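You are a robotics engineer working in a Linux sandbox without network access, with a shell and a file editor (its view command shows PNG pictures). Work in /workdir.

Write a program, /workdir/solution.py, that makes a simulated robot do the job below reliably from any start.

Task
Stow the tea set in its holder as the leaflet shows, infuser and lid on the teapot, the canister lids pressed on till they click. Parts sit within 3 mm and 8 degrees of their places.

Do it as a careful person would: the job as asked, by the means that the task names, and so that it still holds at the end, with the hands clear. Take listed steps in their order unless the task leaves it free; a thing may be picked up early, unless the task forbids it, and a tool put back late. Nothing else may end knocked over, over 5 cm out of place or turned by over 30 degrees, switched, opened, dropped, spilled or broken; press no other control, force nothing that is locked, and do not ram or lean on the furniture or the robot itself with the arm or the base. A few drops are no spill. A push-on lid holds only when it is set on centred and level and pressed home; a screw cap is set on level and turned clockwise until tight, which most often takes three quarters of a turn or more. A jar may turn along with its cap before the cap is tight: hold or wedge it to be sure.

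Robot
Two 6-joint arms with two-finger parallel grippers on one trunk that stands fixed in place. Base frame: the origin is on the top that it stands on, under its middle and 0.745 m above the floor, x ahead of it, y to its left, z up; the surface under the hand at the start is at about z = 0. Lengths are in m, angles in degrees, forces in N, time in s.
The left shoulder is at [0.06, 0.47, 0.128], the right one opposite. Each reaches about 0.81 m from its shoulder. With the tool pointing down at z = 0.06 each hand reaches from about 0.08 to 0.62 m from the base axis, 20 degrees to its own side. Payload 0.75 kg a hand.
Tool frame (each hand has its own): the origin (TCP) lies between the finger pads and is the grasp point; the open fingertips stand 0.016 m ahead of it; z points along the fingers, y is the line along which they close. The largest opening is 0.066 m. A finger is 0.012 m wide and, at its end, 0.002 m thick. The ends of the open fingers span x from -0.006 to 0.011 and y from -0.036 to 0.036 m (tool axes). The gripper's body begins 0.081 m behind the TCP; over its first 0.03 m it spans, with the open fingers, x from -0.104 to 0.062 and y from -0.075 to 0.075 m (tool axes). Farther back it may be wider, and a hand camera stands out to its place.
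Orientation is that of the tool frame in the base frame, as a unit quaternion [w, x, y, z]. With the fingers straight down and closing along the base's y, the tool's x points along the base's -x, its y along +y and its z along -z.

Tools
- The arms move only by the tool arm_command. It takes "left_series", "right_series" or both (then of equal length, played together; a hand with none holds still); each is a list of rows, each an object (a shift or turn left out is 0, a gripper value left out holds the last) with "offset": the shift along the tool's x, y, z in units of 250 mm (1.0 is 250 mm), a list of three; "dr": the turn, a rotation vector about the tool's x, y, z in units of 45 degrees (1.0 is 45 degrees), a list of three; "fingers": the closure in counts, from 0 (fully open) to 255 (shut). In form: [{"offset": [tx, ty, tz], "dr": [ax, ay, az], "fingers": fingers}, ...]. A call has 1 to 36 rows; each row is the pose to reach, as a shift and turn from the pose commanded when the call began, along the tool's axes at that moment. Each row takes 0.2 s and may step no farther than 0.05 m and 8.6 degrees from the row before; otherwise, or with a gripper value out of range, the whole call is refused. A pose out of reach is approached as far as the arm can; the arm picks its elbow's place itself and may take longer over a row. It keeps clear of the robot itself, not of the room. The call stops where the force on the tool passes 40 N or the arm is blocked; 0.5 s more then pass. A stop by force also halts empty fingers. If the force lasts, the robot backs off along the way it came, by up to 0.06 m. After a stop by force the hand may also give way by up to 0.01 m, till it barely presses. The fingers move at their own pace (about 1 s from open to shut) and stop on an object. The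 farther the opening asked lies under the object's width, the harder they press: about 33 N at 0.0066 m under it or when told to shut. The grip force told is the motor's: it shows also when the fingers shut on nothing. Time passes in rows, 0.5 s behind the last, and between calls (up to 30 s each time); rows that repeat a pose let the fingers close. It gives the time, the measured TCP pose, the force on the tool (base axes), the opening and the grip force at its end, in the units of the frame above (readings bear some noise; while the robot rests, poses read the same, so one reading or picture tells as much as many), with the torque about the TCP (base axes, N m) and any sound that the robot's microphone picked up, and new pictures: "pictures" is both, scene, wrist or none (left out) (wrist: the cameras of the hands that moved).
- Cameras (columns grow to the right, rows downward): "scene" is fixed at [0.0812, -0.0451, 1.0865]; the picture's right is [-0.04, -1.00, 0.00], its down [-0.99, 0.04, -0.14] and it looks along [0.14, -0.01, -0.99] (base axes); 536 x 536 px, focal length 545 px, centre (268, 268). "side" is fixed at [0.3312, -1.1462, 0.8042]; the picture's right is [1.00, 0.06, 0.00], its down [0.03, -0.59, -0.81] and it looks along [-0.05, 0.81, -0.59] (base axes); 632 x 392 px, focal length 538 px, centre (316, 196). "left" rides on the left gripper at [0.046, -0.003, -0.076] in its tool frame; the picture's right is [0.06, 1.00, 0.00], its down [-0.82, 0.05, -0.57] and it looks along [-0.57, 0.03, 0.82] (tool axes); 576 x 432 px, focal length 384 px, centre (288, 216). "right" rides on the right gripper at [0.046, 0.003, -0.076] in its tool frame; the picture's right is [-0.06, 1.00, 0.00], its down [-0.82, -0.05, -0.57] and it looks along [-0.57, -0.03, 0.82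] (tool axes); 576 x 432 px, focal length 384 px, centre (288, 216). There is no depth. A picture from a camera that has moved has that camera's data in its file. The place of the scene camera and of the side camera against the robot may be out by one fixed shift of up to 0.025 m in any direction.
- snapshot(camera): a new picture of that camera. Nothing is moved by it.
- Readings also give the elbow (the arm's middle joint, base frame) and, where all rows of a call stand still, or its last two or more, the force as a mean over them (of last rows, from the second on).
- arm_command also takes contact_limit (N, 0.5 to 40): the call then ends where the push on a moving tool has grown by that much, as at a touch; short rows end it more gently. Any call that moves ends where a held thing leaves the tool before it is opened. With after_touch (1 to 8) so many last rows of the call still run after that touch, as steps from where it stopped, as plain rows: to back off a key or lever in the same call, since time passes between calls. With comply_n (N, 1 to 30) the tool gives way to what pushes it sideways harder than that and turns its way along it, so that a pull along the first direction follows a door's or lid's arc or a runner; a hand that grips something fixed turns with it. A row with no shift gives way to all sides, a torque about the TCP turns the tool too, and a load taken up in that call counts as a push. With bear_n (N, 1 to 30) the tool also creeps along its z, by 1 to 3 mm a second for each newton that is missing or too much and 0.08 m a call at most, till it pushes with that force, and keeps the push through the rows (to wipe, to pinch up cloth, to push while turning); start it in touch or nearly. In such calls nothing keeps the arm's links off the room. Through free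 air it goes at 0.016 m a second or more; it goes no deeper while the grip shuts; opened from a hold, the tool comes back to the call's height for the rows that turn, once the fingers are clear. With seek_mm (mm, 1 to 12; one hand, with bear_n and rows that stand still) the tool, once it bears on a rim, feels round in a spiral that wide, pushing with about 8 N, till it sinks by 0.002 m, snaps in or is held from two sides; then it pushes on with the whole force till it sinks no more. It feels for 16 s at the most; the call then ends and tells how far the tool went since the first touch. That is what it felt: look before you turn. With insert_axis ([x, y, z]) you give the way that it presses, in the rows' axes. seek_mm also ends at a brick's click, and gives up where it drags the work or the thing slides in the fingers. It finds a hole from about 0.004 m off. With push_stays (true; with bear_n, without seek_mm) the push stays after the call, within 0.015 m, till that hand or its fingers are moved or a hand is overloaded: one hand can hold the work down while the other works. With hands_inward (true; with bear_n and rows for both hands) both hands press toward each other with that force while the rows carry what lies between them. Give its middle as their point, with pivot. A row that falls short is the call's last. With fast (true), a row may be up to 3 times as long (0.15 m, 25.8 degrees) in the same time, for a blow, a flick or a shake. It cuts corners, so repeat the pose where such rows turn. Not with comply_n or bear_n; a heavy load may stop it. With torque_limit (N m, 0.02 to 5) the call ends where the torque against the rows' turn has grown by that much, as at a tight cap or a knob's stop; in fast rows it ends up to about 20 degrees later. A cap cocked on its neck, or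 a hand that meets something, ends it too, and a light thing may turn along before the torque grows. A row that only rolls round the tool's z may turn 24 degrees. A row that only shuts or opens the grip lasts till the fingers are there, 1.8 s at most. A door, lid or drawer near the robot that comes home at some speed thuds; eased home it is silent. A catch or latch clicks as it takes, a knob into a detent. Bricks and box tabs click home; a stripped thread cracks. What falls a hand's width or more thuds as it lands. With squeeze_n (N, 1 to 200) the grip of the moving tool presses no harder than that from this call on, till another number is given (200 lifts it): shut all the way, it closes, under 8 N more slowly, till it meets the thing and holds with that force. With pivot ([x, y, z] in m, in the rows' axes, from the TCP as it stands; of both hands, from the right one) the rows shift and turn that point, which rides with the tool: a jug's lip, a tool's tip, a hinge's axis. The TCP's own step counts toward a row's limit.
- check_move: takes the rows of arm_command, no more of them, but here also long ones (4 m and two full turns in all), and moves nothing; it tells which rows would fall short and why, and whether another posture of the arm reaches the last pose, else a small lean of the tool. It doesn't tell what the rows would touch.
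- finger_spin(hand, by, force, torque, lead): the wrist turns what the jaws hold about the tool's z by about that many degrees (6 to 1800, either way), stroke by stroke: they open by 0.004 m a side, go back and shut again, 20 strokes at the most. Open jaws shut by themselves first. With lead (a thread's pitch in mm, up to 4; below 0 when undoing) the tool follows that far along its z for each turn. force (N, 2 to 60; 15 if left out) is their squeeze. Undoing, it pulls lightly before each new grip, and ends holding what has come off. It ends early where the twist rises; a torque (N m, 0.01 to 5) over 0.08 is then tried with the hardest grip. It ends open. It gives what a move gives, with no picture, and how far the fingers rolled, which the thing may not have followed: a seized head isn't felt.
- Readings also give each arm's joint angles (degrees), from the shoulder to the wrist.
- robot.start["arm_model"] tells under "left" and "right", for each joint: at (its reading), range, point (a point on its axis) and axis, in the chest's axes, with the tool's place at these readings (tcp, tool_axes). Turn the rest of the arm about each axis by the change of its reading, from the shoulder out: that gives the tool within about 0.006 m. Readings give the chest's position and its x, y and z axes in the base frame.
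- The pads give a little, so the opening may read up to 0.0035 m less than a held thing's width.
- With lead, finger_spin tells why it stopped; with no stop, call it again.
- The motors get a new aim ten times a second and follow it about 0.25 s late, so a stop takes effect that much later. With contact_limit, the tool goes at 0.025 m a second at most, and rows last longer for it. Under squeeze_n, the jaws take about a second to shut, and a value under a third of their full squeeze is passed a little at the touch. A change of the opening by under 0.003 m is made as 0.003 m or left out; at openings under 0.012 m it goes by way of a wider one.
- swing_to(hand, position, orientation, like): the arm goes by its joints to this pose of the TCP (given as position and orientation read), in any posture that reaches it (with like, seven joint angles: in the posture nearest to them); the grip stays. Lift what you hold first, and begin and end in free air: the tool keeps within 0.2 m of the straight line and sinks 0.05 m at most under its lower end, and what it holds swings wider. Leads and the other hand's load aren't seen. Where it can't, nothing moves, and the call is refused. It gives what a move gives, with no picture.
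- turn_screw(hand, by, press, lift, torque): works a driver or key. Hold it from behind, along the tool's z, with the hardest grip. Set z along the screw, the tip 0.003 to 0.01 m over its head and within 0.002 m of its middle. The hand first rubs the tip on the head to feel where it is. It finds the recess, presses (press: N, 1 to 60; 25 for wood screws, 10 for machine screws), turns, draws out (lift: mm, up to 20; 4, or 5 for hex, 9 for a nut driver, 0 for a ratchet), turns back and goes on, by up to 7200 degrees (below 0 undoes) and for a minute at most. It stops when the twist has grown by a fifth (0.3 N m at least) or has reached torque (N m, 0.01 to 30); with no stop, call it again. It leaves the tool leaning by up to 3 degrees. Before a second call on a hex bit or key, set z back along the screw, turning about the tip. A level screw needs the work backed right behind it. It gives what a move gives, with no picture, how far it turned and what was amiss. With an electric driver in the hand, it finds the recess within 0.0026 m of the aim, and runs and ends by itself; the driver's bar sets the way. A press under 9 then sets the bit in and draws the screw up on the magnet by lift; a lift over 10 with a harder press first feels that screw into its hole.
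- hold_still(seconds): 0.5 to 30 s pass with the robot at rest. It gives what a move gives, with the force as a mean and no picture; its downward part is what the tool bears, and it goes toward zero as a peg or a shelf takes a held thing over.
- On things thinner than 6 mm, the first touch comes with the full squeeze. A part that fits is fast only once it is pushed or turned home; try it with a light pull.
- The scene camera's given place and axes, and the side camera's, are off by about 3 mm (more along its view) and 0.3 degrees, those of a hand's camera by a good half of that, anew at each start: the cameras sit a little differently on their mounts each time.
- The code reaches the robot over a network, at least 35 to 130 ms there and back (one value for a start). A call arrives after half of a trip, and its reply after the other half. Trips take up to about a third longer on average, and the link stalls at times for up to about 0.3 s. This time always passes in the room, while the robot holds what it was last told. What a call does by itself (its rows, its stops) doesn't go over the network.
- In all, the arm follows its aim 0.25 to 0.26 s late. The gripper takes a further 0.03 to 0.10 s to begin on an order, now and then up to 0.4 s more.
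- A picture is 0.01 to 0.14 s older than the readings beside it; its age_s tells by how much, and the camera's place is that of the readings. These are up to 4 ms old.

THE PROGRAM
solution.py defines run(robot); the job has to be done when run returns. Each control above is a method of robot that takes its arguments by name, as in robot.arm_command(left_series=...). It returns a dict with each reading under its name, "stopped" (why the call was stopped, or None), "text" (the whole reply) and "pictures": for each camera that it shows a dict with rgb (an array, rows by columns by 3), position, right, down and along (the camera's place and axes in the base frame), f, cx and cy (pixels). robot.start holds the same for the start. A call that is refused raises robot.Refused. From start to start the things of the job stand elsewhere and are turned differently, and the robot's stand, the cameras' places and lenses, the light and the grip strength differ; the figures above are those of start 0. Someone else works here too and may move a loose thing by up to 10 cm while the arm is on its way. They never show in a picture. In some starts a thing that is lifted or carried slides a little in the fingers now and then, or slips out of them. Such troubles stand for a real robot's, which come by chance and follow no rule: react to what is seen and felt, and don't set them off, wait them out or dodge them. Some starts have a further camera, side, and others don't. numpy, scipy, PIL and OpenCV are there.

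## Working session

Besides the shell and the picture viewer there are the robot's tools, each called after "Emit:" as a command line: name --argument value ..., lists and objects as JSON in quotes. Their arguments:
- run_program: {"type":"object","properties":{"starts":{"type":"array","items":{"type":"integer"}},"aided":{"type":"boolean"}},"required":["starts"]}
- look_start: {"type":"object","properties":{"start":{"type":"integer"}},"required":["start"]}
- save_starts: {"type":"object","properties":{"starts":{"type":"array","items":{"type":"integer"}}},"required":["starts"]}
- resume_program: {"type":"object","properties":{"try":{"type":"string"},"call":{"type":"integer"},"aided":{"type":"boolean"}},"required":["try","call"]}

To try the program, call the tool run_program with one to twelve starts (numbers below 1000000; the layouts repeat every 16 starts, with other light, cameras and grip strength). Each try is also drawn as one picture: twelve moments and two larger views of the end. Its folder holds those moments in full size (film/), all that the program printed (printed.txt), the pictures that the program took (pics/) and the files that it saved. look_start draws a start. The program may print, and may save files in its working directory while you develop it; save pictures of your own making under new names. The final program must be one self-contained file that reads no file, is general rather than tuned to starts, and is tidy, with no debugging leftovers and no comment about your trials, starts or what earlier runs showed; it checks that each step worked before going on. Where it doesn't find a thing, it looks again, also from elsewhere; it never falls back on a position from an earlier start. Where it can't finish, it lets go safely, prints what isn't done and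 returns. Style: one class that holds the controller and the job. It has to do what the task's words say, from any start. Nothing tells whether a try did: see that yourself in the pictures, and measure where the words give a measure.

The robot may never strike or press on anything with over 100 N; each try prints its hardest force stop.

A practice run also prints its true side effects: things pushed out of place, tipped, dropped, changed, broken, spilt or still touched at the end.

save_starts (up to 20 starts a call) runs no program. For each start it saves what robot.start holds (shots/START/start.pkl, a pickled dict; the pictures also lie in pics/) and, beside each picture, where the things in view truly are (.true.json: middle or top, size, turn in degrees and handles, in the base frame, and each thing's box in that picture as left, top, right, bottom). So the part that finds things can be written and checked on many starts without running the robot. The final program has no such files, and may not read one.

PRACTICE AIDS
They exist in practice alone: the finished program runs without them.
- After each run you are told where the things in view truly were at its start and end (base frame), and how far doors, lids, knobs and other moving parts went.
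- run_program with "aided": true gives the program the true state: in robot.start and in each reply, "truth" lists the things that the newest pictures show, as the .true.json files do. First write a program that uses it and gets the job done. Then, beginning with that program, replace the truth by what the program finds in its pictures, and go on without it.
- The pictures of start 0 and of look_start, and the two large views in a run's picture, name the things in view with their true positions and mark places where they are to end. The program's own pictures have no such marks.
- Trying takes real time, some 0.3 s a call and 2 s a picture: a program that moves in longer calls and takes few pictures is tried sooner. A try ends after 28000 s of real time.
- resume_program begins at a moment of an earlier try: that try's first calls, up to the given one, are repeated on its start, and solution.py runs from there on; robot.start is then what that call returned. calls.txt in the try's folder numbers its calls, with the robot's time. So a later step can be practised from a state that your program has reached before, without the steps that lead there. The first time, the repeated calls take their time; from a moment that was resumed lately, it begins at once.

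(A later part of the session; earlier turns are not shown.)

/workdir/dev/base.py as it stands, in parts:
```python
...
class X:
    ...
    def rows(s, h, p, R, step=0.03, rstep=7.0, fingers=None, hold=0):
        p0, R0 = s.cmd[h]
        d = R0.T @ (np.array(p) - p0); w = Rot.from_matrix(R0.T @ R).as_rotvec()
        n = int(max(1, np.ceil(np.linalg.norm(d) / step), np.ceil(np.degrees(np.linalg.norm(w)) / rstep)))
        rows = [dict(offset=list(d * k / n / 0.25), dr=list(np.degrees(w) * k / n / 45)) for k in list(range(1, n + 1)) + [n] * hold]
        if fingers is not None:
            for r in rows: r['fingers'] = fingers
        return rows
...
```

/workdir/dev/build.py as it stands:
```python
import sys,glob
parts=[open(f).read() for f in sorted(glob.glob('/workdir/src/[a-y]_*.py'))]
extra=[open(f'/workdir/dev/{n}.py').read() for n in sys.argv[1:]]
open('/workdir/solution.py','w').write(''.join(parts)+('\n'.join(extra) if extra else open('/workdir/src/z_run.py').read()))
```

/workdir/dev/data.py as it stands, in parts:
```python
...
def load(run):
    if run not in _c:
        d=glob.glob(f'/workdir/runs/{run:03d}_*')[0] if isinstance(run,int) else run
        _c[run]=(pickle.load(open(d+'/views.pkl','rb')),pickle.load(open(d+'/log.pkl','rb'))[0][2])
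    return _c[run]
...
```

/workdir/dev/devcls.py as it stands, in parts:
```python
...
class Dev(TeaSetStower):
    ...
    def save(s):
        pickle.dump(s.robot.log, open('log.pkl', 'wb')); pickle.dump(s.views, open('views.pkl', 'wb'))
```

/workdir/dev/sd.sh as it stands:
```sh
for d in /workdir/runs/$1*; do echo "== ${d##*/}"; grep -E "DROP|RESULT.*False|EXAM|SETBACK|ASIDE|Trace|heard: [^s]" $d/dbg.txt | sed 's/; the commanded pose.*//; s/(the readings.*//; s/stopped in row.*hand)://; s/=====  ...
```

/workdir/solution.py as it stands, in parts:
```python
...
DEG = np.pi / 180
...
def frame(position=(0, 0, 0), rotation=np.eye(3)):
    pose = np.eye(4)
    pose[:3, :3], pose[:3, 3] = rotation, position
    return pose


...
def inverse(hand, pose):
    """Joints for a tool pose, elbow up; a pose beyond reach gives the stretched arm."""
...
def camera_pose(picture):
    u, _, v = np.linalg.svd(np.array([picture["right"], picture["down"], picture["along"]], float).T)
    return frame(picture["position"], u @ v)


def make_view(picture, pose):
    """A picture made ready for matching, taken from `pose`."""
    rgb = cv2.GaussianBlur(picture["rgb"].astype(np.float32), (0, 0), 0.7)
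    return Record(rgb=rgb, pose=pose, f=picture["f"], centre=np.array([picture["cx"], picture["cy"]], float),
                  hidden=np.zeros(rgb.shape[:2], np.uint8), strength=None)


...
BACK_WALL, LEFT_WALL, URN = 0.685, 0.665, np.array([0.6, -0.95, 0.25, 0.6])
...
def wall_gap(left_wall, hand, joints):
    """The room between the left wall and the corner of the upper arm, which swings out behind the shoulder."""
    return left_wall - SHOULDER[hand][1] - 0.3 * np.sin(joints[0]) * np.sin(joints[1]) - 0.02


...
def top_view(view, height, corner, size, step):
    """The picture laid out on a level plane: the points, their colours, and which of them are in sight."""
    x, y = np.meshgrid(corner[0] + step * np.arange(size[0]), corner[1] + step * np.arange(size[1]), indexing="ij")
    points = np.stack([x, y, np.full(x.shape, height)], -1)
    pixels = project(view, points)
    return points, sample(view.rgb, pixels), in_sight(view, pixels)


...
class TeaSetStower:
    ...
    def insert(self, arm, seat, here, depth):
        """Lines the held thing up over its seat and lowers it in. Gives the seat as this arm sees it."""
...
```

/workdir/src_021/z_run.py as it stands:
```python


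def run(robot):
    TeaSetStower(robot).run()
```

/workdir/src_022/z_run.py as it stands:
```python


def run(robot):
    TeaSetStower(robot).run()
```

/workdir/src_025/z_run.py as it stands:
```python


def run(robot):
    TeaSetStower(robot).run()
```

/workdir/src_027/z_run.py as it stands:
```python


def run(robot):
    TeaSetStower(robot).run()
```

Emit:
run_program --starts '[40,41]' --aided true

```text
start 40: the program ran to its end; ended at 1728 s after 756 calls; force stops 0; side effects: none; picture: runs/029_start40/film.png
truly, at the start (base frame, m): tea set holder middle [0.35, -0.046, 0.015], turned -88.0 degrees; tasting cup middle [0.402, 0.321, 0.018], turned 15.0 degrees; aroma cup middle [0.301, 0.3, 0.025], turned 8.0 degrees; tasting cup middle [0.136, 0.072, 0.018], turned 115.0 degrees; aroma cup middle [0.059, 0.148, 0.025], turned 29.0 degrees; tasting cup middle [0.198, -0.565, 0.018], turned -176.0 degrees; aroma cup middle [0.192, -0.453, 0.025], turned 110.0 degrees; tasting cup middle [0.207, -0.388, 0.018], turned -99.0 degrees; aroma cup middle [0.458, -0.468, 0.025], turned -88.0 degrees; clay teapot middle [0.216, 0.203, 0.023], turned -72.0 degrees; tea infuser middle [0.115, 0.248, 0.019], turned -163.0 degrees; teapot lid middle [0.473, 0.226, 0.013], turned 139.0 degrees; tea pitcher middle [0.395, -0.324, 0.03], turned -103.0 degrees; black tea canister middle [0.125, -0.209, 0.03], turned -173.0 degrees; gold tea canister middle [0.492, -0.404, 0.03], turned 178.0 degrees; pair of tea tongs middle [0.129, -0.063, 0.008], turned -165.0 degrees
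truly, at the end (base frame, m): tea set holder middle [0.35, -0.046, 0.015], turned -88.0 degrees; tasting cup middle [0.254, -0.288, 0.018], turned 177.0 degrees; aroma cup middle [0.357, 0.064, 0.037], turned -86.0 degrees; tasting cup middle [0.299, -0.011, 0.034], turned 104.0 degrees; aroma cup middle [0.059, 0.148, 0.025], turned 29.0 degrees; tasting cup middle [0.198, -0.565, 0.018], turned -176.0 degrees; aroma cup middle [0.192, -0.453, 0.025], turned 110.0 degrees; tasting cup middle [0.207, -0.388, 0.018], turned -99.0 degrees; aroma cup middle [0.458, -0.468, 0.025], turned -88.0 degrees; clay teapot middle [0.308, 0.203, 0.023], turned -5.0 degrees; tea infuser middle [0.115, 0.248, 0.019], turned -163.0 degrees; teapot lid middle [0.473, 0.226, 0.013], turned 139.0 degrees; tea pitcher middle [0.43, -0.094, 0.042], turned -87.0 degrees; black tea canister middle [0.421, 0.087, 0.042], turned 128.0 degrees; gold tea canister middle [0.432, -0.173, 0.042], turned -150.0 degrees; pair of tea tongs middle [0.129, -0.062, 0.008], turned -165.0 degrees
Gave up a step: the left arm was stopped: stopped in row 3 (left hand): the arm was blocked (upper arm on something outside); the commanded pose is now the measured one.
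Gave up a step: the left arm was stopped: stopped in row 4 (left hand): the arm was blocked (upper arm on something outside); the commanded pose is now the measured one.

start 41: the program ran to its end; ended at 1255 s after 644 calls; force stops 0; side effects: none; picture: runs/029_start41/film.png
truly, at the start (base frame, m): tea set holder middle [0.325, 0.001, 0.015], turned -87.0 degrees; tasting cup middle [0.214, 0.228, 0.018], turned 15.0 degrees; aroma cup middle [0.121, 0.164, 0.025], turned 170.0 degrees; tasting cup middle [0.005, 0.235, 0.018], turned -29.0 degrees; aroma cup middle [0.334, 0.528, 0.025], turned 2.0 degrees; tasting cup middle [0.148, -0.178, 0.018], turned -21.0 degrees; aroma cup middle [0.425, -0.211, 0.025], turned -86.0 degrees; tasting cup middle [0.125, -0.077, 0.018], turned 72.0 degrees; aroma cup middle [0.397, -0.359, 0.025], turned -105.0 degrees; clay teapot middle [0.459, 0.387, 0.023], turned 9.0 degrees; tea infuser middle [0.354, 0.228, 0.019], turned -140.0 degrees; teapot lid middle [0.482, 0.27, 0.013], turned 179.0 degrees; tea pitcher middle [0.044, -0.287, 0.03], turned -29.0 degrees; black tea canister middle [0.188, -0.29, 0.03], turned 173.0 degrees; gold tea canister middle [0.43, -0.285, 0.03], turned -94.0 degrees; pair of tea tongs middle [0.1, 0.05, 0.008], turned -63.0 degrees
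truly, at the end (base frame, m): tea set holder middle [0.325, 0.001, 0.015], turned -87.0 degrees; tasting cup middle [0.274, 0.035, 0.034], turned 18.0 degrees; aroma cup middle [0.121, 0.164, 0.025], turned 170.0 degrees; tasting cup middle [0.305, 0.224, 0.018], turned 148.0 degrees; aroma cup middle [0.329, 0.113, 0.037], turned 34.0 degrees; tasting cup middle [0.148, -0.178, 0.018], turned -21.0 degrees; aroma cup middle [0.425, -0.211, 0.025], turned -86.0 degrees; tasting cup middle [0.125, -0.077, 0.018], turned 72.0 degrees; aroma cup middle [0.397, -0.359, 0.025], turned -105.0 degrees; clay teapot middle [0.399, 0.051, 0.035], turned -87.0 degrees; tea infuser middle [0.398, 0.055, 0.048], turned 119.0 degrees; teapot lid middle [0.482, 0.27, 0.013], turned 179.0 degrees; tea pitcher middle [0.404, -0.045, 0.042], turned -88.0 degrees; black tea canister middle [0.395, 0.134, 0.042], turned -155.0 degrees; gold tea canister middle [0.408, -0.125, 0.042], turned -76.0 degrees; pair of tea tongs middle [0.1, 0.05, 0.008], turned -63.0 degrees
```

```bash
cd /workdir; for d in runs/029*; do echo == $d; grep -E "DROP|RESULT|EXAM|SETBACK|ASIDE|Trace|heard|pressed|gripped|SEATED.*lid" $d/dbg.txt | sed 's/; the commanded pose.*//; s/===== //; s/ cpu.*//; s/{.*}//' | tr -s ' ' | cut -c1-170; done
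```

```text
== runs/029_start40
 61 123.2 SETBACK the left arm was stopped: stopped in row 10 (left hand): the arm was blocked (upper arm on something outside)
 64 127.5 SETBACK the left arm was stopped: stopped in row 5 (left hand): the arm was blocked (upper arm on something outside)
 67 131.8 SETBACK the left arm was stopped: stopped in row 5 (left hand): the arm was blocked (upper arm on something outside)
 70 135.9 SETBACK the left arm was stopped: stopped in row 3 (left hand): the arm was blocked (upper arm on something outside)
 73 139.9 SETBACK the left arm was stopped: stopped in row 3 (left hand): the arm was blocked (upper arm on something outside)
 76 143.9 SETBACK the left arm was stopped: stopped in row 3 (left hand): the arm was blocked (upper arm on something outside)
 79 147.8 SETBACK the left arm was stopped: stopped in row 3 (left hand): the arm was blocked (upper arm on something outside)
 82 151.8 SETBACK the left arm was stopped: stopped in row 3 (left hand): the arm was blocked (upper arm on something outside)
 85 155.8 SETBACK the left arm was stopped: stopped in row 3 (left hand): the arm was blocked (upper arm on something outside)
 88 159.9 SETBACK the left arm was stopped: stopped in row 3 (left hand): the arm was blocked (upper arm on something outside)
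 91 163.3 SETBACK the left arm was stopped: stopped in row 5 (left hand): the arm was blocked
 94 166.9 SETBACK the left arm was stopped: stopped in row 6 (left hand): the arm was blocked (upper arm on something outside)
 101 175.1 SETBACK the teapot is not where it was
 105 182.8 SETBACK the left arm was stopped: stopped in row 5 (left hand): the arm was blocked (upper arm on something outside)
 108 186.9 SETBACK the left arm was stopped: stopped in row 4 (left hand): the arm was blocked (upper arm on something outside)
 111 191.1 SETBACK the left arm was stopped: stopped in row 4 (left hand): the arm was blocked (upper arm on something outside)
 114 195.1 SETBACK the left arm was stopped: stopped in row 4 (left hand): the arm was blocked (upper arm on something outside)
 117 199.2 SETBACK the left arm was stopped: stopped in row 4 (left hand): the arm was blocked (upper arm on something outside)
 120 203.3 SETBACK the left arm was stopped: stopped in row 4 (left hand): the arm was blocked (upper arm on something outside)
 123 207.3 SETBACK the left arm was stopped: stopped in row 4 (left hand): the arm was blocked (upper arm on something outside)
<<<<< RESULT teapot False
 134 230.7 gripped pitcher w 45.9 [-0.4 0.96 0.46 -0.25 0.02 0.11]
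 151 276.8 EXAMINED pitcher [149, 151] ['[ 155. -284. 25.] t88 0.71/37', '[ 154. -283. 25.] t90 0.66/42'] TRUE [ 156. -285. 24.] t91
 160 298.8 gripped pitcher w 58.5 [-0.15 -0.86 0.67 0.07 0. -0.05]
>>>>> DROP cramped pitcher 0
 176 337.0 EXAMINED pitcher [174, 176] ['[ 200. -155. 24.] t93 0.68/42', '[ 201. -154. 23.] t93 0.67/49'] TRUE [ 203. -156. 23.] t91
 176 337.0 PLAN pitcher [ 198.67 -124.8 25.4 ] right effort 21.3 lean 90 ASIDE [ 0.15 -0.12] t30 hold 1
 186 373.4 gripped pitcher w 60.2 [-0.43 -0.76 0.36 0.06 0.28 -0.14]
 202 417.2 EXAMINED pitcher [200, 202] ['[ 200. -117. 27.] t87 0.77/24', '[ 197. -115. 24.] t89 0.71/32'] TRUE [ 199. -118. 24.] t91
 202 417.2 PLAN pitcher [ 168.37 -116.94 24.43] right effort 28.5 lean 90 ASIDE [ 0.17 -0.13] t30 hold 1
 210 457.0 gripped pitcher w 59.8 [ 0.77 -0.32 -0.42 -0.03 -0.01 0.03]
 227 505.9 EXAMINED pitcher [225, 227] ['[150. -92. 30.] t72 0.74/35', '[149. -92. 29.] t75 0.73/27'] TRUE [152. -95. 30.] t71
 227 505.9 PLAN pitcher [ 163.17 -117.55 21.19] right effort 24.3 lean 90 ASIDE [ 0.16 -0.12] t30 hold 1
 235 545.7 gripped pitcher w 59.2 [ 0.38 -0.19 0.82 -0.15 0.05 0.13]
 252 588.4 EXAMINED pitcher [250, 252] ['[ 157. -122. 30.] t0 0.74/43', '[ 157. -122. 30.] t0 0.74/43'] TRUE [ 158. -124. 30.] t0
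 261 612.5 gripped pitcher w 45.9 [ 0.05 -0.1 -0.17 -0.15 0.01 0.05]
<<<<< RESULT pitcher True
 286 654.5 gripped black canister w 41.5 [-1.51 1.47 0.56 -0.24 -0.17 -0.15]
<<<<< RESULT black canister True
 311 687.7 gripped gold canister w 41.8 [-0.62 -0.45 0.2 -0.06 -0.16 0.06]
<<<<< RESULT gold canister True
 334 719.2 gripped black lid w 44.5 [ 0.24 0.77 -0.09 -0.21 -0.02 -0.3 ]
 354 750.7 pressed 3 F [0.5, 0.3, 3.5]
 355 752.5 pressed 6 F [1.3, 0.2, 8.9]
 356 754.4 pressed 9 F [0.5, -0.6, 7.6]
 # 357 arm_command heard: snap | hardest press of base, trunk or arm so far: 51 N
 357 756.4 pressed 12 F [-2.1, -3.7, 16.1]
 361 760.8 SEATED black lid [ 1.52 0.56 0.88 0.78 4.11 -60.26] tilt 4.0 
<<<<< RESULT black lid True
 370 775.0 gripped gold lid w 44.5 [ 2.11 0.86 1.16 0.11 0.12 -0. ]
 390 802.2 pressed 3 F [-1.3, -0.2, 8.6]
 # 391 arm_command heard: snap | hardest press of base, trunk or arm so far: 51 N
 391 804.0 pressed 6 F [-1.3, -1.0, 13.1]
 395 808.4 SEATED gold lid [ -0.61 -0.45 0.29 -0.75 0.61 -29.76] tilt 1.0 
<<<<< RESULT gold lid True
 404 824.8 gripped aroma cup w 30.9 [-0.56 -0.45 0.81 0.11 -0.12 -0.12]
 420 860.9 EXAMINED aroma cup [418, 420] ['[164. 165. 16.] t88 0.86/40', '[165. 166. 16.] t88 0.84/36'] TRUE [167. 165. 16.] t88
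 428 880.4 gripped aroma cup w 49.0 [ 1.42 1.07 0.68 -0.18 0.02 0.43]
>>>>> DROP cramped aroma cup 1
 444 913.0 EXAMINED aroma cup [442, 444] ['[301. 139. 15.] t89 0.75/41', '[302. 138. 16.] t88 0.81/50'] TRUE [304. 137. 16.] t88
 444 913.0 PLAN aroma cup 0 [326.42 139.72 14.76] left effort 12.3 lean 90 ASIDE [ 0.16 -0. ] t60 hold 2
 452 954.6 gripped aroma cup w 49.0 [-0.04 -1.06 0.26 -0.19 0.01 -0.03]
 468 989.6 EXAMINED aroma cup [466, 468] ['[165. 24. 15.] t89 0.78/36', '[165. 25. 16.] t88 0.77/54'] TRUE [168. 23. 16.] t88
 468 989.6 PLAN aroma cup 0 [153.83 2.14 14.57] right effort 22.0 lean 74 ASIDE [0.13 0. ] t30 hold 1
 478 1038.1 gripped aroma cup w 29.2 [ 0.78 -0.37 0.92 0.03 0.1 0.04]
 494 1072.5 EXAMINED aroma cup [492, 494] ['[ 96. -12. 15.] t89 0.84/34', '[ 96. -11. 15.] t90 0.80/32'] TRUE [ 98. -13. 15.] t88
 494 1072.5 PLAN aroma cup 0 [120.93 -7.35 14.94] right effort 13.7 lean 95 ASIDE [ 0.13 -0.02] t60 hold 1
 505 1120.8 gripped aroma cup w 29.6 [ 1.03 -0.84 1.25 0.08 -0.07 -0.12]
 521 1158.4 EXAMINED aroma cup [519, 521] ['[101. 7. 14.] t87 0.80/37', '[101. 6. 15.] t87 0.83/36'] TRUE [103. 3. 15.] t88
 521 1158.4 PLAN aroma cup 0 [115.07 -14.58 13.12] right effort 14.2 lean 90 ASIDE [ 0.16 -0. ] t60 hold 2
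 530 1202.5 gripped aroma cup w 49.0 [ 0.27 0.19 2.23 0.29 -0.07 0.2 ]
 546 1239.3 EXAMINED aroma cup [544, 546] ['[174. 19. 15.] t87 0.82/37', '[174. 19. 15.] t87 0.81/32'] TRUE [175. 16. 16.] t88
 546 1239.3 PLAN aroma cup 0 [161.87 -3.08 13.95] left effort 24.7 lean 74 ASIDE [0.13 0. ] t30 hold 1
 555 1287.1 gripped aroma cup w 29.6 [ 0.66 -0.1 -0.3 -0.09 0.13 0.51]
 566 1308.0 SETBACK the aroma cup 0 gets no nearer to its place
 573 1328.5 EXAMINED aroma cup [571, 573] ['[92. 8. 15.] t89 0.85/39', '[92. 10. 16.] t91 0.85/33'] TRUE [95. 8. 15.] t88
 573 1328.5 PLAN aroma cup 0 [116.91 3.97 15.57] right effort 17.6 lean 102 ASIDE [ 0.15 -0.12] t60 hold 1
 583 1378.0 gripped aroma cup w 29.2 [-0.47 0.59 0.63 0.01 0.4 0.18]
 600 1417.3 EXAMINED aroma cup [598, 600] ['[ 183. -121. 15.] t89 0.94/40', '[ 182. -121. 15.] t89 0.76/44'] TRUE [ 184. -124. 16.] t88
 600 1417.3 PLAN aroma cup 0 [ 157.31 -121.43 14.67] right effort 24.5 lean 60 ASIDE [0.22 0.26] t0 hold 0
 610 1450.8 gripped aroma cup w 30.3 [ 0.57 -1.17 1.92 0.23 0.1 -0.01]
 630 1486.2 gripped aroma cup w 30.3 [-0.57 1.65 0.26 -0.51 0.04 0.12]
<<<<< RESULT aroma cup 0 True
 654 1518.9 gripped tasting cup w 45.9 [ 0.21 -0.43 -0.42 0.17 0.16 -0.01]
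 667 1545.7 SETBACK the left arm was stopped: stopped in row 9 (left hand): the arm was blocked (upper arm on something outside)
 670 1549.6 SETBACK the left arm was stopped: stopped in row 4 (left hand): the arm was blocked (upper arm on something outside)
 676 1559.6 EXAMINED tasting cup [674, 676] ['[244. 284. 23.] t86 0.73/65', '[243. 282. 23.] t86 0.67/26'] TRUE [246. 282. 22.] t86
 684 1580.9 gripped tasting cup w 34.0 [ 0.13 -1.31 0.86 -0.09 0.2 -0.26]
>>>>> DROP cramped tasting cup 0
 700 1617.4 EXAMINED tasting cup [698, 700] ['[197. 12. 23.] t86 0.81/26', '[197. 12. 22.] t86 0.63/20'] TRUE [200. 10. 22.] t86
 700 1617.4 PLAN tasting cup 1 [196.16 29.71 21.66] right effort 30.6 lean 60 ASIDE [ 0.34 -0.27] t0 hold 0
 710 1655.3 gripped tasting cup w 45.6 [ 0.52 0.08 0.07 -0.15 0.12 0.59]
 712 1657.2 SETBACK the right arm finds no clear way
 713 1660.4 SETBACK the right arm finds no clear way
 714 1661.6 SETBACK the right arm finds no clear way
 734 1698.3 gripped tasting cup w 46.2 [ 1.09 -1.03 0.86 -0.03 0.03 0.1 ]
<<<<< RESULT tasting cup 1 True
== runs/029_start41
 66 125.7 gripped teapot w 57.0 [-0.13 2.17 1.62 -0.4 -0.06 -0.2 ]
<<<<< RESULT teapot True
 89 160.7 gripped infuser w 39.6 [-0.49 0.3 1.43 0.15 -0.24 0.1 ]
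 105 195.6 EXAMINED infuser [103, 105] ['[132. 240. 20.] t78 0.70/24', '[132. 239. 19.] t79 0.66/47'] TRUE [130. 238. 18.] t79
 114 213.5 gripped infuser w 35.5 [ 0.23 0.09 0.04 -0.12 0.04 0.62]
>>>>> DROP cramped infuser 1
 130 245.0 EXAMINED infuser [128, 130] ['[301. 193. 19.] t79 0.73/53', '[301. 192. 19.] t79 0.80/65'] TRUE [300. 192. 18.] t79
 130 245.0 PLAN infuser [319.61 193.2 15.28] left effort 23.9 lean 67 ASIDE [0.13 0.23] t30 hold 0
 138 285.7 gripped infuser w 38.9 [ 0.24 -4.24 0.26 0.15 -0.08 0.56]
 154 313.6 EXAMINED infuser [152, 154] ['[136. 231. 19.] t0 0.81/59', '[135. 231. 19.] t0 0.85/73'] TRUE [134. 231. 19.] t0
 163 331.8 gripped infuser w 40.0 [ 0.09 0.2 0.18 0.17 -0.04 0.24]
<<<<< RESULT infuser True
 186 371.8 gripped pitcher w 45.9 [-0.27 -0.13 1.36 -0.21 -0.21 -0.1 ]
 202 411.4 EXAMINED pitcher [200, 202] ['[ 107. -253. 25.] t91 0.75/42', '[ 107. -253. 25.] t91 0.73/38'] TRUE [ 106. -253. 24.] t91
 210 433.2 gripped pitcher w 58.1 [ 0.69 -0.16 0.47 0.24 -0.02 0.17]
>>>>> DROP cramped pitcher 2
 226 473.1 EXAMINED pitcher [224, 226] ['[ 307. -201. 26.] t92 0.76/55', '[ 308. -199. 25.] t93 0.64/43'] TRUE [ 307. -200. 24.] t91
 226 473.1 PLAN pitcher [ 337.36 -196.83 26.92] right effort 19.3 lean 90 ASIDE [ 0.27 -0.25] t30 hold 1
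 234 510.3 gripped pitcher w 59.9 [-0.01 1.07 0.39 0.07 0.1 -0.22]
 250 541.6 EXAMINED pitcher [248, 250] ['[ 272. -257. 30.] t0 0.77/57', '[ 272. -256. 31.] t0 0.76/53'] TRUE [ 271. -256. 30.] t0
 260 568.2 gripped pitcher w 45.9 [ 2.26 0.68 1.62 0.37 0.09 -0.07]
<<<<< RESULT pitcher True
 277 590.7 PLAN black canister [ 189.34 -291.05 -0.16] right effort 4.6 lean 10 ASIDE [0.15 0.09] t0 hold 0
 285 603.8 gripped black canister w 41.4 [ 2.39 -0.97 2.65 0.18 0.43 0.57]
 306 639.5 gripped black canister w 41.4 [ 1.25 0.61 0.94 0.2 0. -0.41]
<<<<< RESULT black canister True
 333 678.2 gripped gold canister w 41.8 [ 1.03 -1.34 0.42 0.17 0.23 -0.04]
<<<<< RESULT gold canister True
 347 697.9 PLAN black lid [ 353.7 -264.12 -0.09] right effort 4.6 lean 0 ASIDE [0.15 0.09] t0 hold 0
 356 709.6 gripped black lid w 44.8 [ 0.38 1.6 0.46 -0.02 0.13 -1.06]
 376 745.5 gripped black lid w 44.4 [-0.21 -1. -0.24 0.06 -0.22 0.69]
 394 772.2 pressed 3 F [0.2, 0.5, 5.7]
 # 395 arm_command heard: snap
 395 774.0 pressed 6 F [-2.3, 3.5, 11.6]
 399 778.4 SEATED black lid [-0.31 0.74 0.46 0.92 0.56 75.58] tilt 1.0 
<<<<< RESULT black lid True
 409 795.2 gripped gold lid w 44.8 [-0.15 -0.28 0.05 0.32 -0.02 -0.1 ]
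 429 822.8 pressed 3 F [-0.3, -0.8, 5.7]
 # 430 arm_command heard: snap
 430 824.5 pressed 6 F [0.4, -1.5, 12.3]
 434 829.0 SEATED gold lid [ 0.69 0.29 1.1 -0.04 -0.33 45.43] tilt 0.3 
<<<<< RESULT gold lid True
 444 844.9 gripped aroma cup w 30.7 [ 0.12 0.93 0.65 -0.35 0.06 0.03]
 460 878.1 EXAMINED aroma cup [458, 460] ['[156. 288. 15.] t88 0.86/64', '[156. 289. 15.] t88 0.86/39'] TRUE [154. 288. 15.] t88
 468 894.4 gripped aroma cup w 48.5 [-0.46 1.39 0.78 -0.43 -0.2 -0.13]
>>>>> DROP cramped aroma cup 0
 484 930.8 EXAMINED aroma cup [482, 484] ['[185. 36. 16.] t91 0.76/32', '[184. 35. 15.] t90 0.88/28'] TRUE [183. 36. 15.] t88
 484 930.8 PLAN aroma cup 0 [183.1 60.7 15.29] left effort 12.8 lean 90 ASIDE [0.17 0.04] t60 hold 2
 492 971.1 gripped aroma cup w 48.8 [ 0.38 0.66 0.57 -0.07 -0.13 0.38]
 508 1006.3 EXAMINED aroma cup [506, 508] ['[156. 67. 15.] t88 0.85/65', '[156. 67. 14.] t90 0.78/46'] TRUE [155. 67. 16.] t88
 508 1006.3 PLAN aroma cup 0 [168.81 45.47 13.92] left effort 23.0 lean 60 ASIDE [0.3 0.23] t0 hold 0
 516 1033.6 gripped aroma cup w 30.3 [ 1.04 0.6 -0.43 -0.28 -0.04 -0.4 ]
 535 1064.9 gripped aroma cup w 30.3 [ 1.08 1.05 1.16 -0.38 0.17 -0.26]
<<<<< RESULT aroma cup 0 True
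 559 1098.5 gripped tasting cup w 47.4 [ 0.76 1.01 1.89 0.17 -0.06 -0.34]
 575 1131.8 EXAMINED tasting cup [573, 575] ['[312. 242. 23.] t86 0.75/34', '[312. 242. 24.] t86 0.67/46'] TRUE [310. 242. 23.] t86
 583 1148.2 gripped tasting cup w 34.0 [ 2.12 1.04 1.3 -0.2 0.39 -0.05]
>>>>> DROP cramped tasting cup 1
 599 1176.3 EXAMINED tasting cup [597, 599] ['[277. 191. 23.] t86 0.91/36', '[277. 190. 23.] t86 0.85/34'] TRUE [275. 191. 22.] t86
 599 1176.3 PLAN tasting cup 1 [258.86 189.49 21.48] left effort 18.9 lean 53 ASIDE [0.31 0.23] t0 hold 0
 607 1198.1 gripped tasting cup w 45.9 [ 0.34 0.06 0.21 0.15 -0.02 0.01]
 626 1230.0 gripped tasting cup w 45.5 [ 1.42 2.3 0.79 -0.11 0.24 0.08]
<<<<< RESULT tasting cup 1 True
```

```bash
cd /workdir; sed -n 1,200p runs/029_start40/dbg.txt | awk '/^holder/{p=1} p' | head -24 | cut -c1-260; python dev/build.py; cat > dev/t43.py <<'E'
import sys,pickle,glob
sys.path.insert(0,'/workdir')
from solution import *
np.set_printoptions(linewidth=200,suppress=True,precision=1)
for d in sorted(glob.glob('/workdir/runs/0[2-9]*')):
    try: L=pickle.load(open(d+'/log.pkl','rb'))
    except: continue
    T=L[0][2].get('truth') or []; h=[t for t in T if 'holder' in t['name']]
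    if not h: continue
    hy=h[0]['centre'][1]; rows=[]; free=(9,None)
    for n,(name,kw,r) in enumerate(L):
        if 'left_joint angles' not in r and 'left_joint_angles' not in r: continue
        w,x,y,z=r['left_orientation']; j=inverse('left',frame(r['left_position'],Rotation.from_quat([x,y,z,w]).as_matrix()))
        g=wall_gap(hy+LEFT_WALL,'left',j)
        if r.get('stopped') and 'blocked' in r['stopped'] and 'left' in r['stopped']: rows.append((n,round(g*1e3,1),j[:3]/DEG,r['stopped'][-40:]))
        elif not r.get('stopped') and g<free[0] and name=='arm_command': free=(g,n,j[:3]/DEG)
    if rows or free[0]<0.03:
        print(d[-11:],'hy %.3f'%hy,'least free %.1f'%(free[0]*1e3),free[1:])
        for r in rows[:2]+rows[10:13]+rows[-2:] if len(rows)>6 else rows: print('    ',*r)
E
python dev/t43.py
```

```text
holder [347.3  -44.08] 2.2244306249509207 leaflet [ 0.51 -0.07] 0.21
left 7 [-0.59  0.47  0.25  3.27  1.45 -0.78] [ 3.53 -0.99 -0.35] fr [0.29 0.67 0.64 0.23 0.12 0.42]
right 7 [-0.57 -0.02 -0.    2.54 -0.29  0.83] [-3.53  0.99  0.05] fr [0.29 0.62 0.45 0.19 0.1  0.39]
  38   70.6 stock left [('tasting cup', 399, 325, 77), ('teapot lid', 471, 230, 51)] missing 15
  40   74.0 stock left [('teapot', 213, 208, 81), ('infuser', 113, 249, 52)] missing 13
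  42   77.0 stock left [('tongs', 127, -61, 116), ('tasting cup', 134, 74, 65), ('aroma cup', 56, 150, 55)] missing 10
  44   80.8 stock left [] missing 10
  47   87.0 stock right [('gold canister', 488, -400, 70), ('gold lid', 300, -325, 69), ('aroma cup', 454, -464, 59)] missing 7
  49   90.0 stock right [('pitcher', 391, -322, 74), ('black lid', 226, -312, 70), ('aroma cup', 189, -451, 60), ('tasting cup', 204, -385, 48)] missing 3
  51   95.1 stock right [('black canister', 123, -206, 61)] missing 2
  53  101.7 stock right [('tasting cup', 195, -560, 68)] missing 1
  55  105.9 stock right [] missing 1
  57  112.0 stock right [] missing 1
  60  120.4 stock left [] missing 1
   # 61 arm_command the left upper arm leant on something, up to 17 N | stopped in row 10 (left hand): the arm was blocked (upper arm on something outside); the commanded pose is now the measured one
  61  123.2 SETBACK the left arm was stopped: stopped in row 10 (left hand): the arm was blocked (upper arm on something outside); the commanded pose is now the measured one
   # 64 arm_command the left upper arm leant on something, up to 43 N | hardest press of base, trunk or arm so far: 39 N | stopped in row 5 (left hand): the arm was blocked (upper arm on something outside); the commanded pose is now the measured one
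  64  127.5 SETBACK the left arm was stopped: stopped in row 5 (left hand): the arm was blocked (upper arm on something outside); the commanded pose is now the measured one
   # 65 swing_to the left upper arm leant on something, up to 7 N | hardest press of base, trunk or arm so far: 39 N
   # 66 arm_command hardest press of base, trunk or arm so far: 39 N
   # 67 arm_command the left upper arm leant on something, up to 45 N | hardest press of base, trunk or arm so far: 44 N | stopped in row 5 (left hand): the arm was blocked (upper arm on something outside); the commanded pose is now the measured one
  67  131.8 SETBACK the left arm was stopped: stopped in row 5 (left hand): the arm was blocked (upper arm on something outside); the commanded pose is now the measured one
   # 68 swing_to the left upper arm leant on something, up to 10 N | hardest press of base, trunk or arm so far: 44 N
   # 69 arm_command hardest press of base, trunk or arm so far: 44 N
/020_start1 hy -0.017 least free 6.7 (289, array([-101.8,  -31. ,  126.8]))
/020_start5 hy -0.088 least free 7.9 (38, array([-62.7, -17.3, 108.9]))
022_start17 hy -0.017 least free 5.3 (797, array([-94.4, -30.7, 126.3]))
022_start18 hy -0.001 least free 20.1 (864, array([-86.3, -30.9, 126.7]))
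025_start21 hy -0.088 least free -9.7 (265, array([-56.6, -22.7, 134.4]))
     263 -9.3 [-56.4 -22.7 136.5] e commanded pose is now the measured one
027_start29 hy 0.012 least free 16.9 (50, array([-70.5, -37. , 121.7]))
028_start32 hy 0.020 least free 25.6 (50, array([-69.7, -37. , 121.9]))
028_start33 hy -0.017 least free 6.7 (54, array([-54.1, -38.5, 123. ]))
028_start36 hy -0.038 least free 11.6 (86, array([-45.5, -35.9, 126.6]))
028_start37 hy -0.088 least free 18.9 (39, array([-47.6, -17.9, 108.6]))
029_start40 hy -0.046 least free 18.9 (417, array([-76. , -22.2, 142.5]))
     61 49.3 [-34.3 -28.2 118.3] e commanded pose is now the measured one
     64 51.7 [-31.1 -29.9 120.1] e commanded pose is now the measured one
     91 48.7 [-34.3 -28.3 122.9] e commanded pose is now the measured one
     94 43.1 [-40.4 -26.2 125.4] e commanded pose is now the measured one
     105 40.0 [-43.2 -25.7 123.3] e commanded pose is now the measured one
     667 58.2 [-24.  -35.4 148.7] e commanded pose is now the measured one
     670 59.1 [-23.7 -35.4 144. ] e commanded pose is now the measured one
029_start41 hy 0.001 least free 6.0 (41, array([-91.4, -34.5, 120.7]))
```

View /workdir/runs/029_start40/film.png

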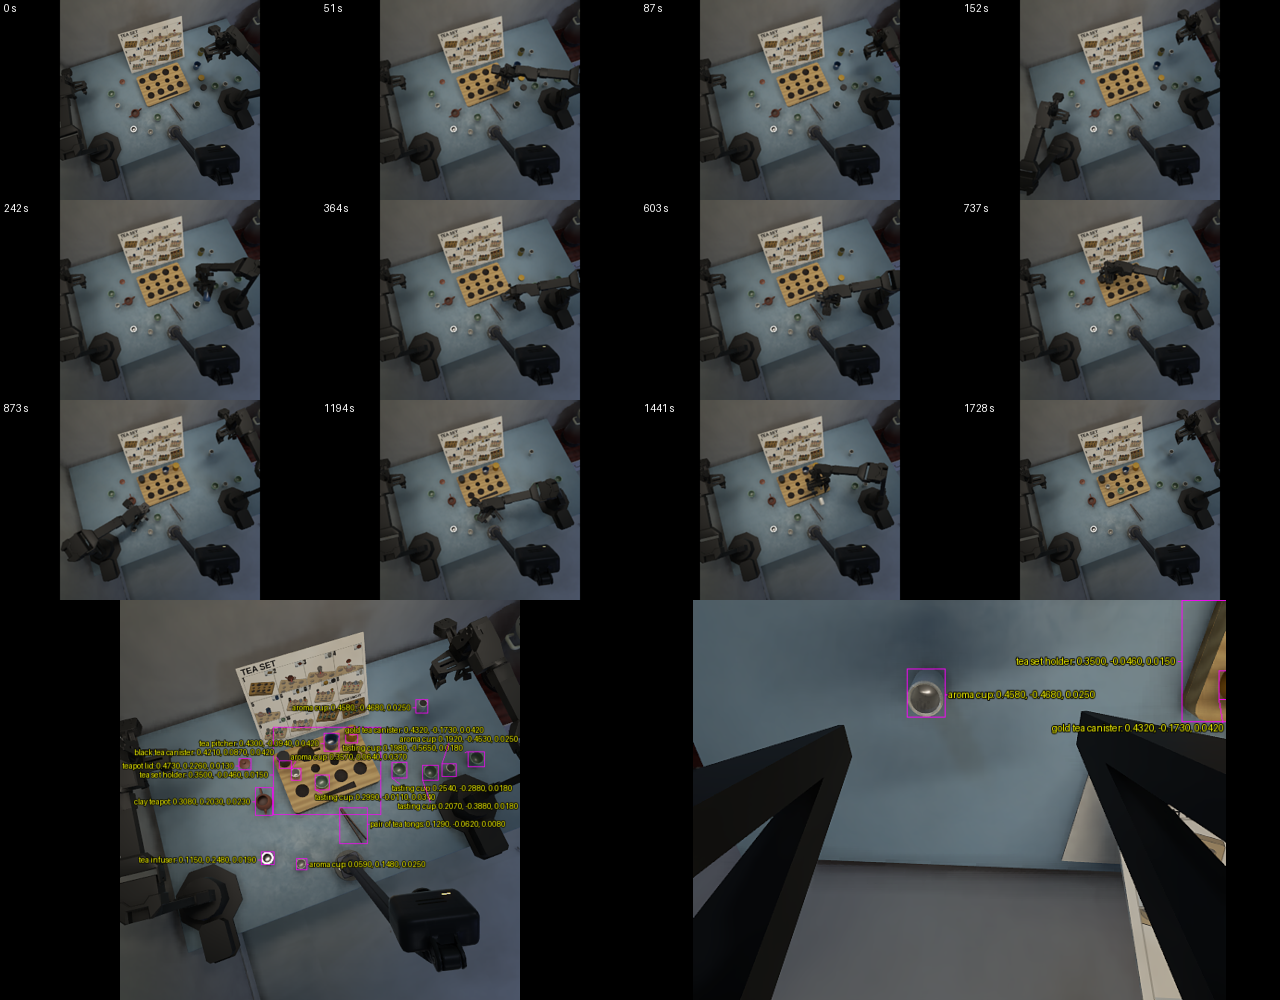

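```bash
cd /workdir; ls runs/029_start40/film runs/029_start40/pics | head -30; python - <<'E'
import pickle,glob,numpy as np
from PIL import Image,ImageDraw
W=Image.new('RGB',(536*3,536*2))
for i,d in enumerate(['029_start40','028_start32','028_start37']):
    st=pickle.load(open(f'runs/{d}/log.pkl','rb'))[0][2]; print(d,list(st['pictures']))
    im=Image.fromarray(np.uint8(np.clip((st['pictures']['scene']['rgb']/255.)**0.55*280,0,255))); ImageDraw.Draw(im).text((4,4),d,fill=(255,255,0)); W.paste(im,(536*i,0))
    f=sorted(glob.glob(f'runs/{d}/film/*'))[3 if i==0 else 0]; im=Image.open(f).convert('RGB'); print(im.size); W.paste(Image.fromarray(np.uint8(np.clip((np.array(im.resize((536,536)))/255.)**0.55*280,0,255))),(536*i,536))
W.save('v/a.png')
E
```

```text
runs/029_start40/film:
00_0s.png
01_51s.png
02_87s.png
03_152s.png
04_242s.png
05_364s.png
06_603s.png
07_737s.png
08_873s.png
09_1194s.png
10_1441s.png
11_1728s.png

runs/029_start40/pics:
000_left.json
000_left.png
000_right.json
000_right.png
000_scene.json
000_scene.png
000_side.json
000_side.png
006_scene.json
006_scene.png
008_left.json
008_left.png
011_left.json
011_left.png
013_left.json
029_start40 ['scene', 'right', 'left', 'side']
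(640, 400)
028_start32 ['scene', 'right', 'left', 'side']
(640, 400)
028_start37 ['scene', 'right', 'left', 'side']
(640, 400)
```

View /workdir/v/a.png

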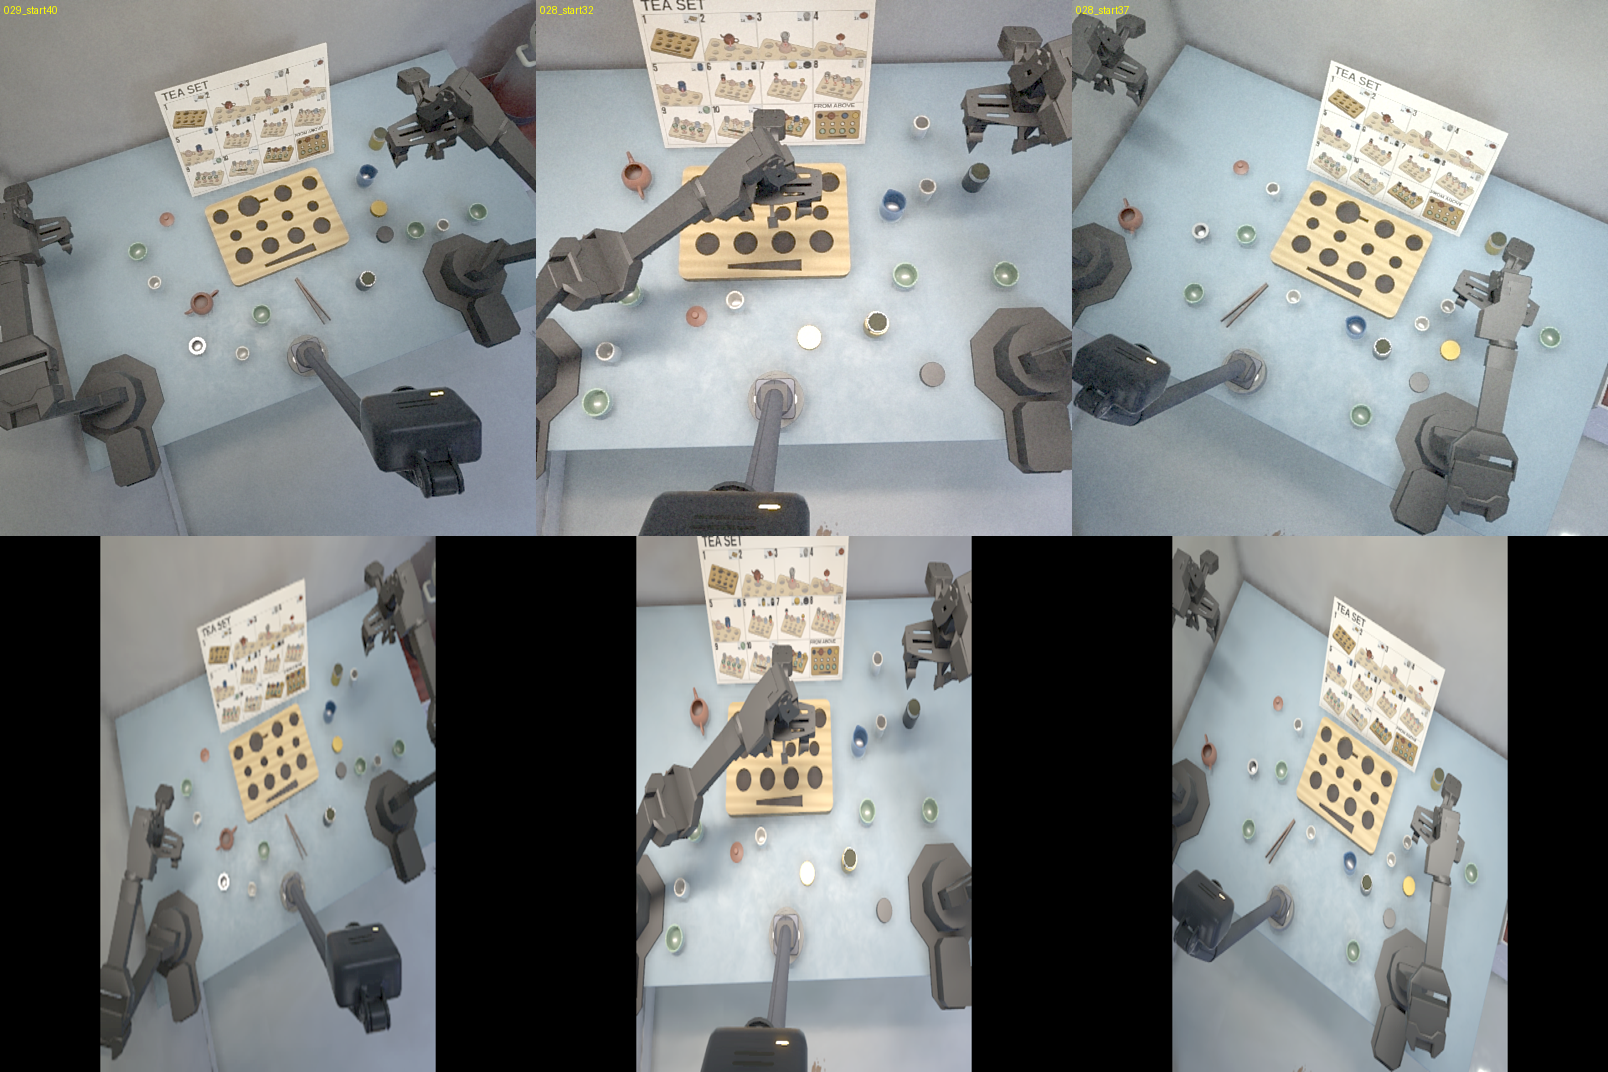

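```bash
cd /workdir; cat > dev/t44.py <<'E'
import sys,pickle,glob
sys.path.insert(0,'/workdir')
from solution import *
from PIL import Image,ImageDraw
ds=sys.argv[1:]; tiles=[]
for d in ds:
    st=pickle.load(open(f'/workdir/runs/{d}/log.pkl','rb'))[0][2]; h=[t for t in st['truth'] if 'holder' in t['name']][0]['centre']
    for cam in ('scene','side'):
        if cam not in st['pictures']: tiles.append(np.zeros((475,400,3),np.uint8)); continue
        p=st['pictures'][cam]; v=make_view(p,camera_pose(p))
        pts,col,seen=top_view(v,0,(-0.2,0.0),(475,400),0.002)
        im=np.uint8(np.clip((col/255.)**0.55*280,0,255))*seen[...,None]; im=np.ascontiguousarray(im[::-1,::-1])
        px=lambda x,y:(int(399-(y)/0.002),int(474-(x+0.2)/0.002))
        for x in np.arange(-0.2,0.75,0.03): cv2.circle(im,px(x,h[1]+LEFT_WALL),1,(255,0,0),-1)
        cv2.circle(im,px(0.06,0.47),3,(0,255,0),-1); cv2.putText(im,d+' '+cam,(4,14),0,0.45,(255,255,0))
        tiles.append(im)
while len(tiles)%4: tiles.append(0*tiles[0])
Image.fromarray(np.vstack([np.hstack(tiles[i:i+4]) for i in range(0,len(tiles),4)])).save('/workdir/v/a.png')
E
python dev/t44.py 029_start40 028_start37 028_start36 028_start33
```

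```text
(no output)
```

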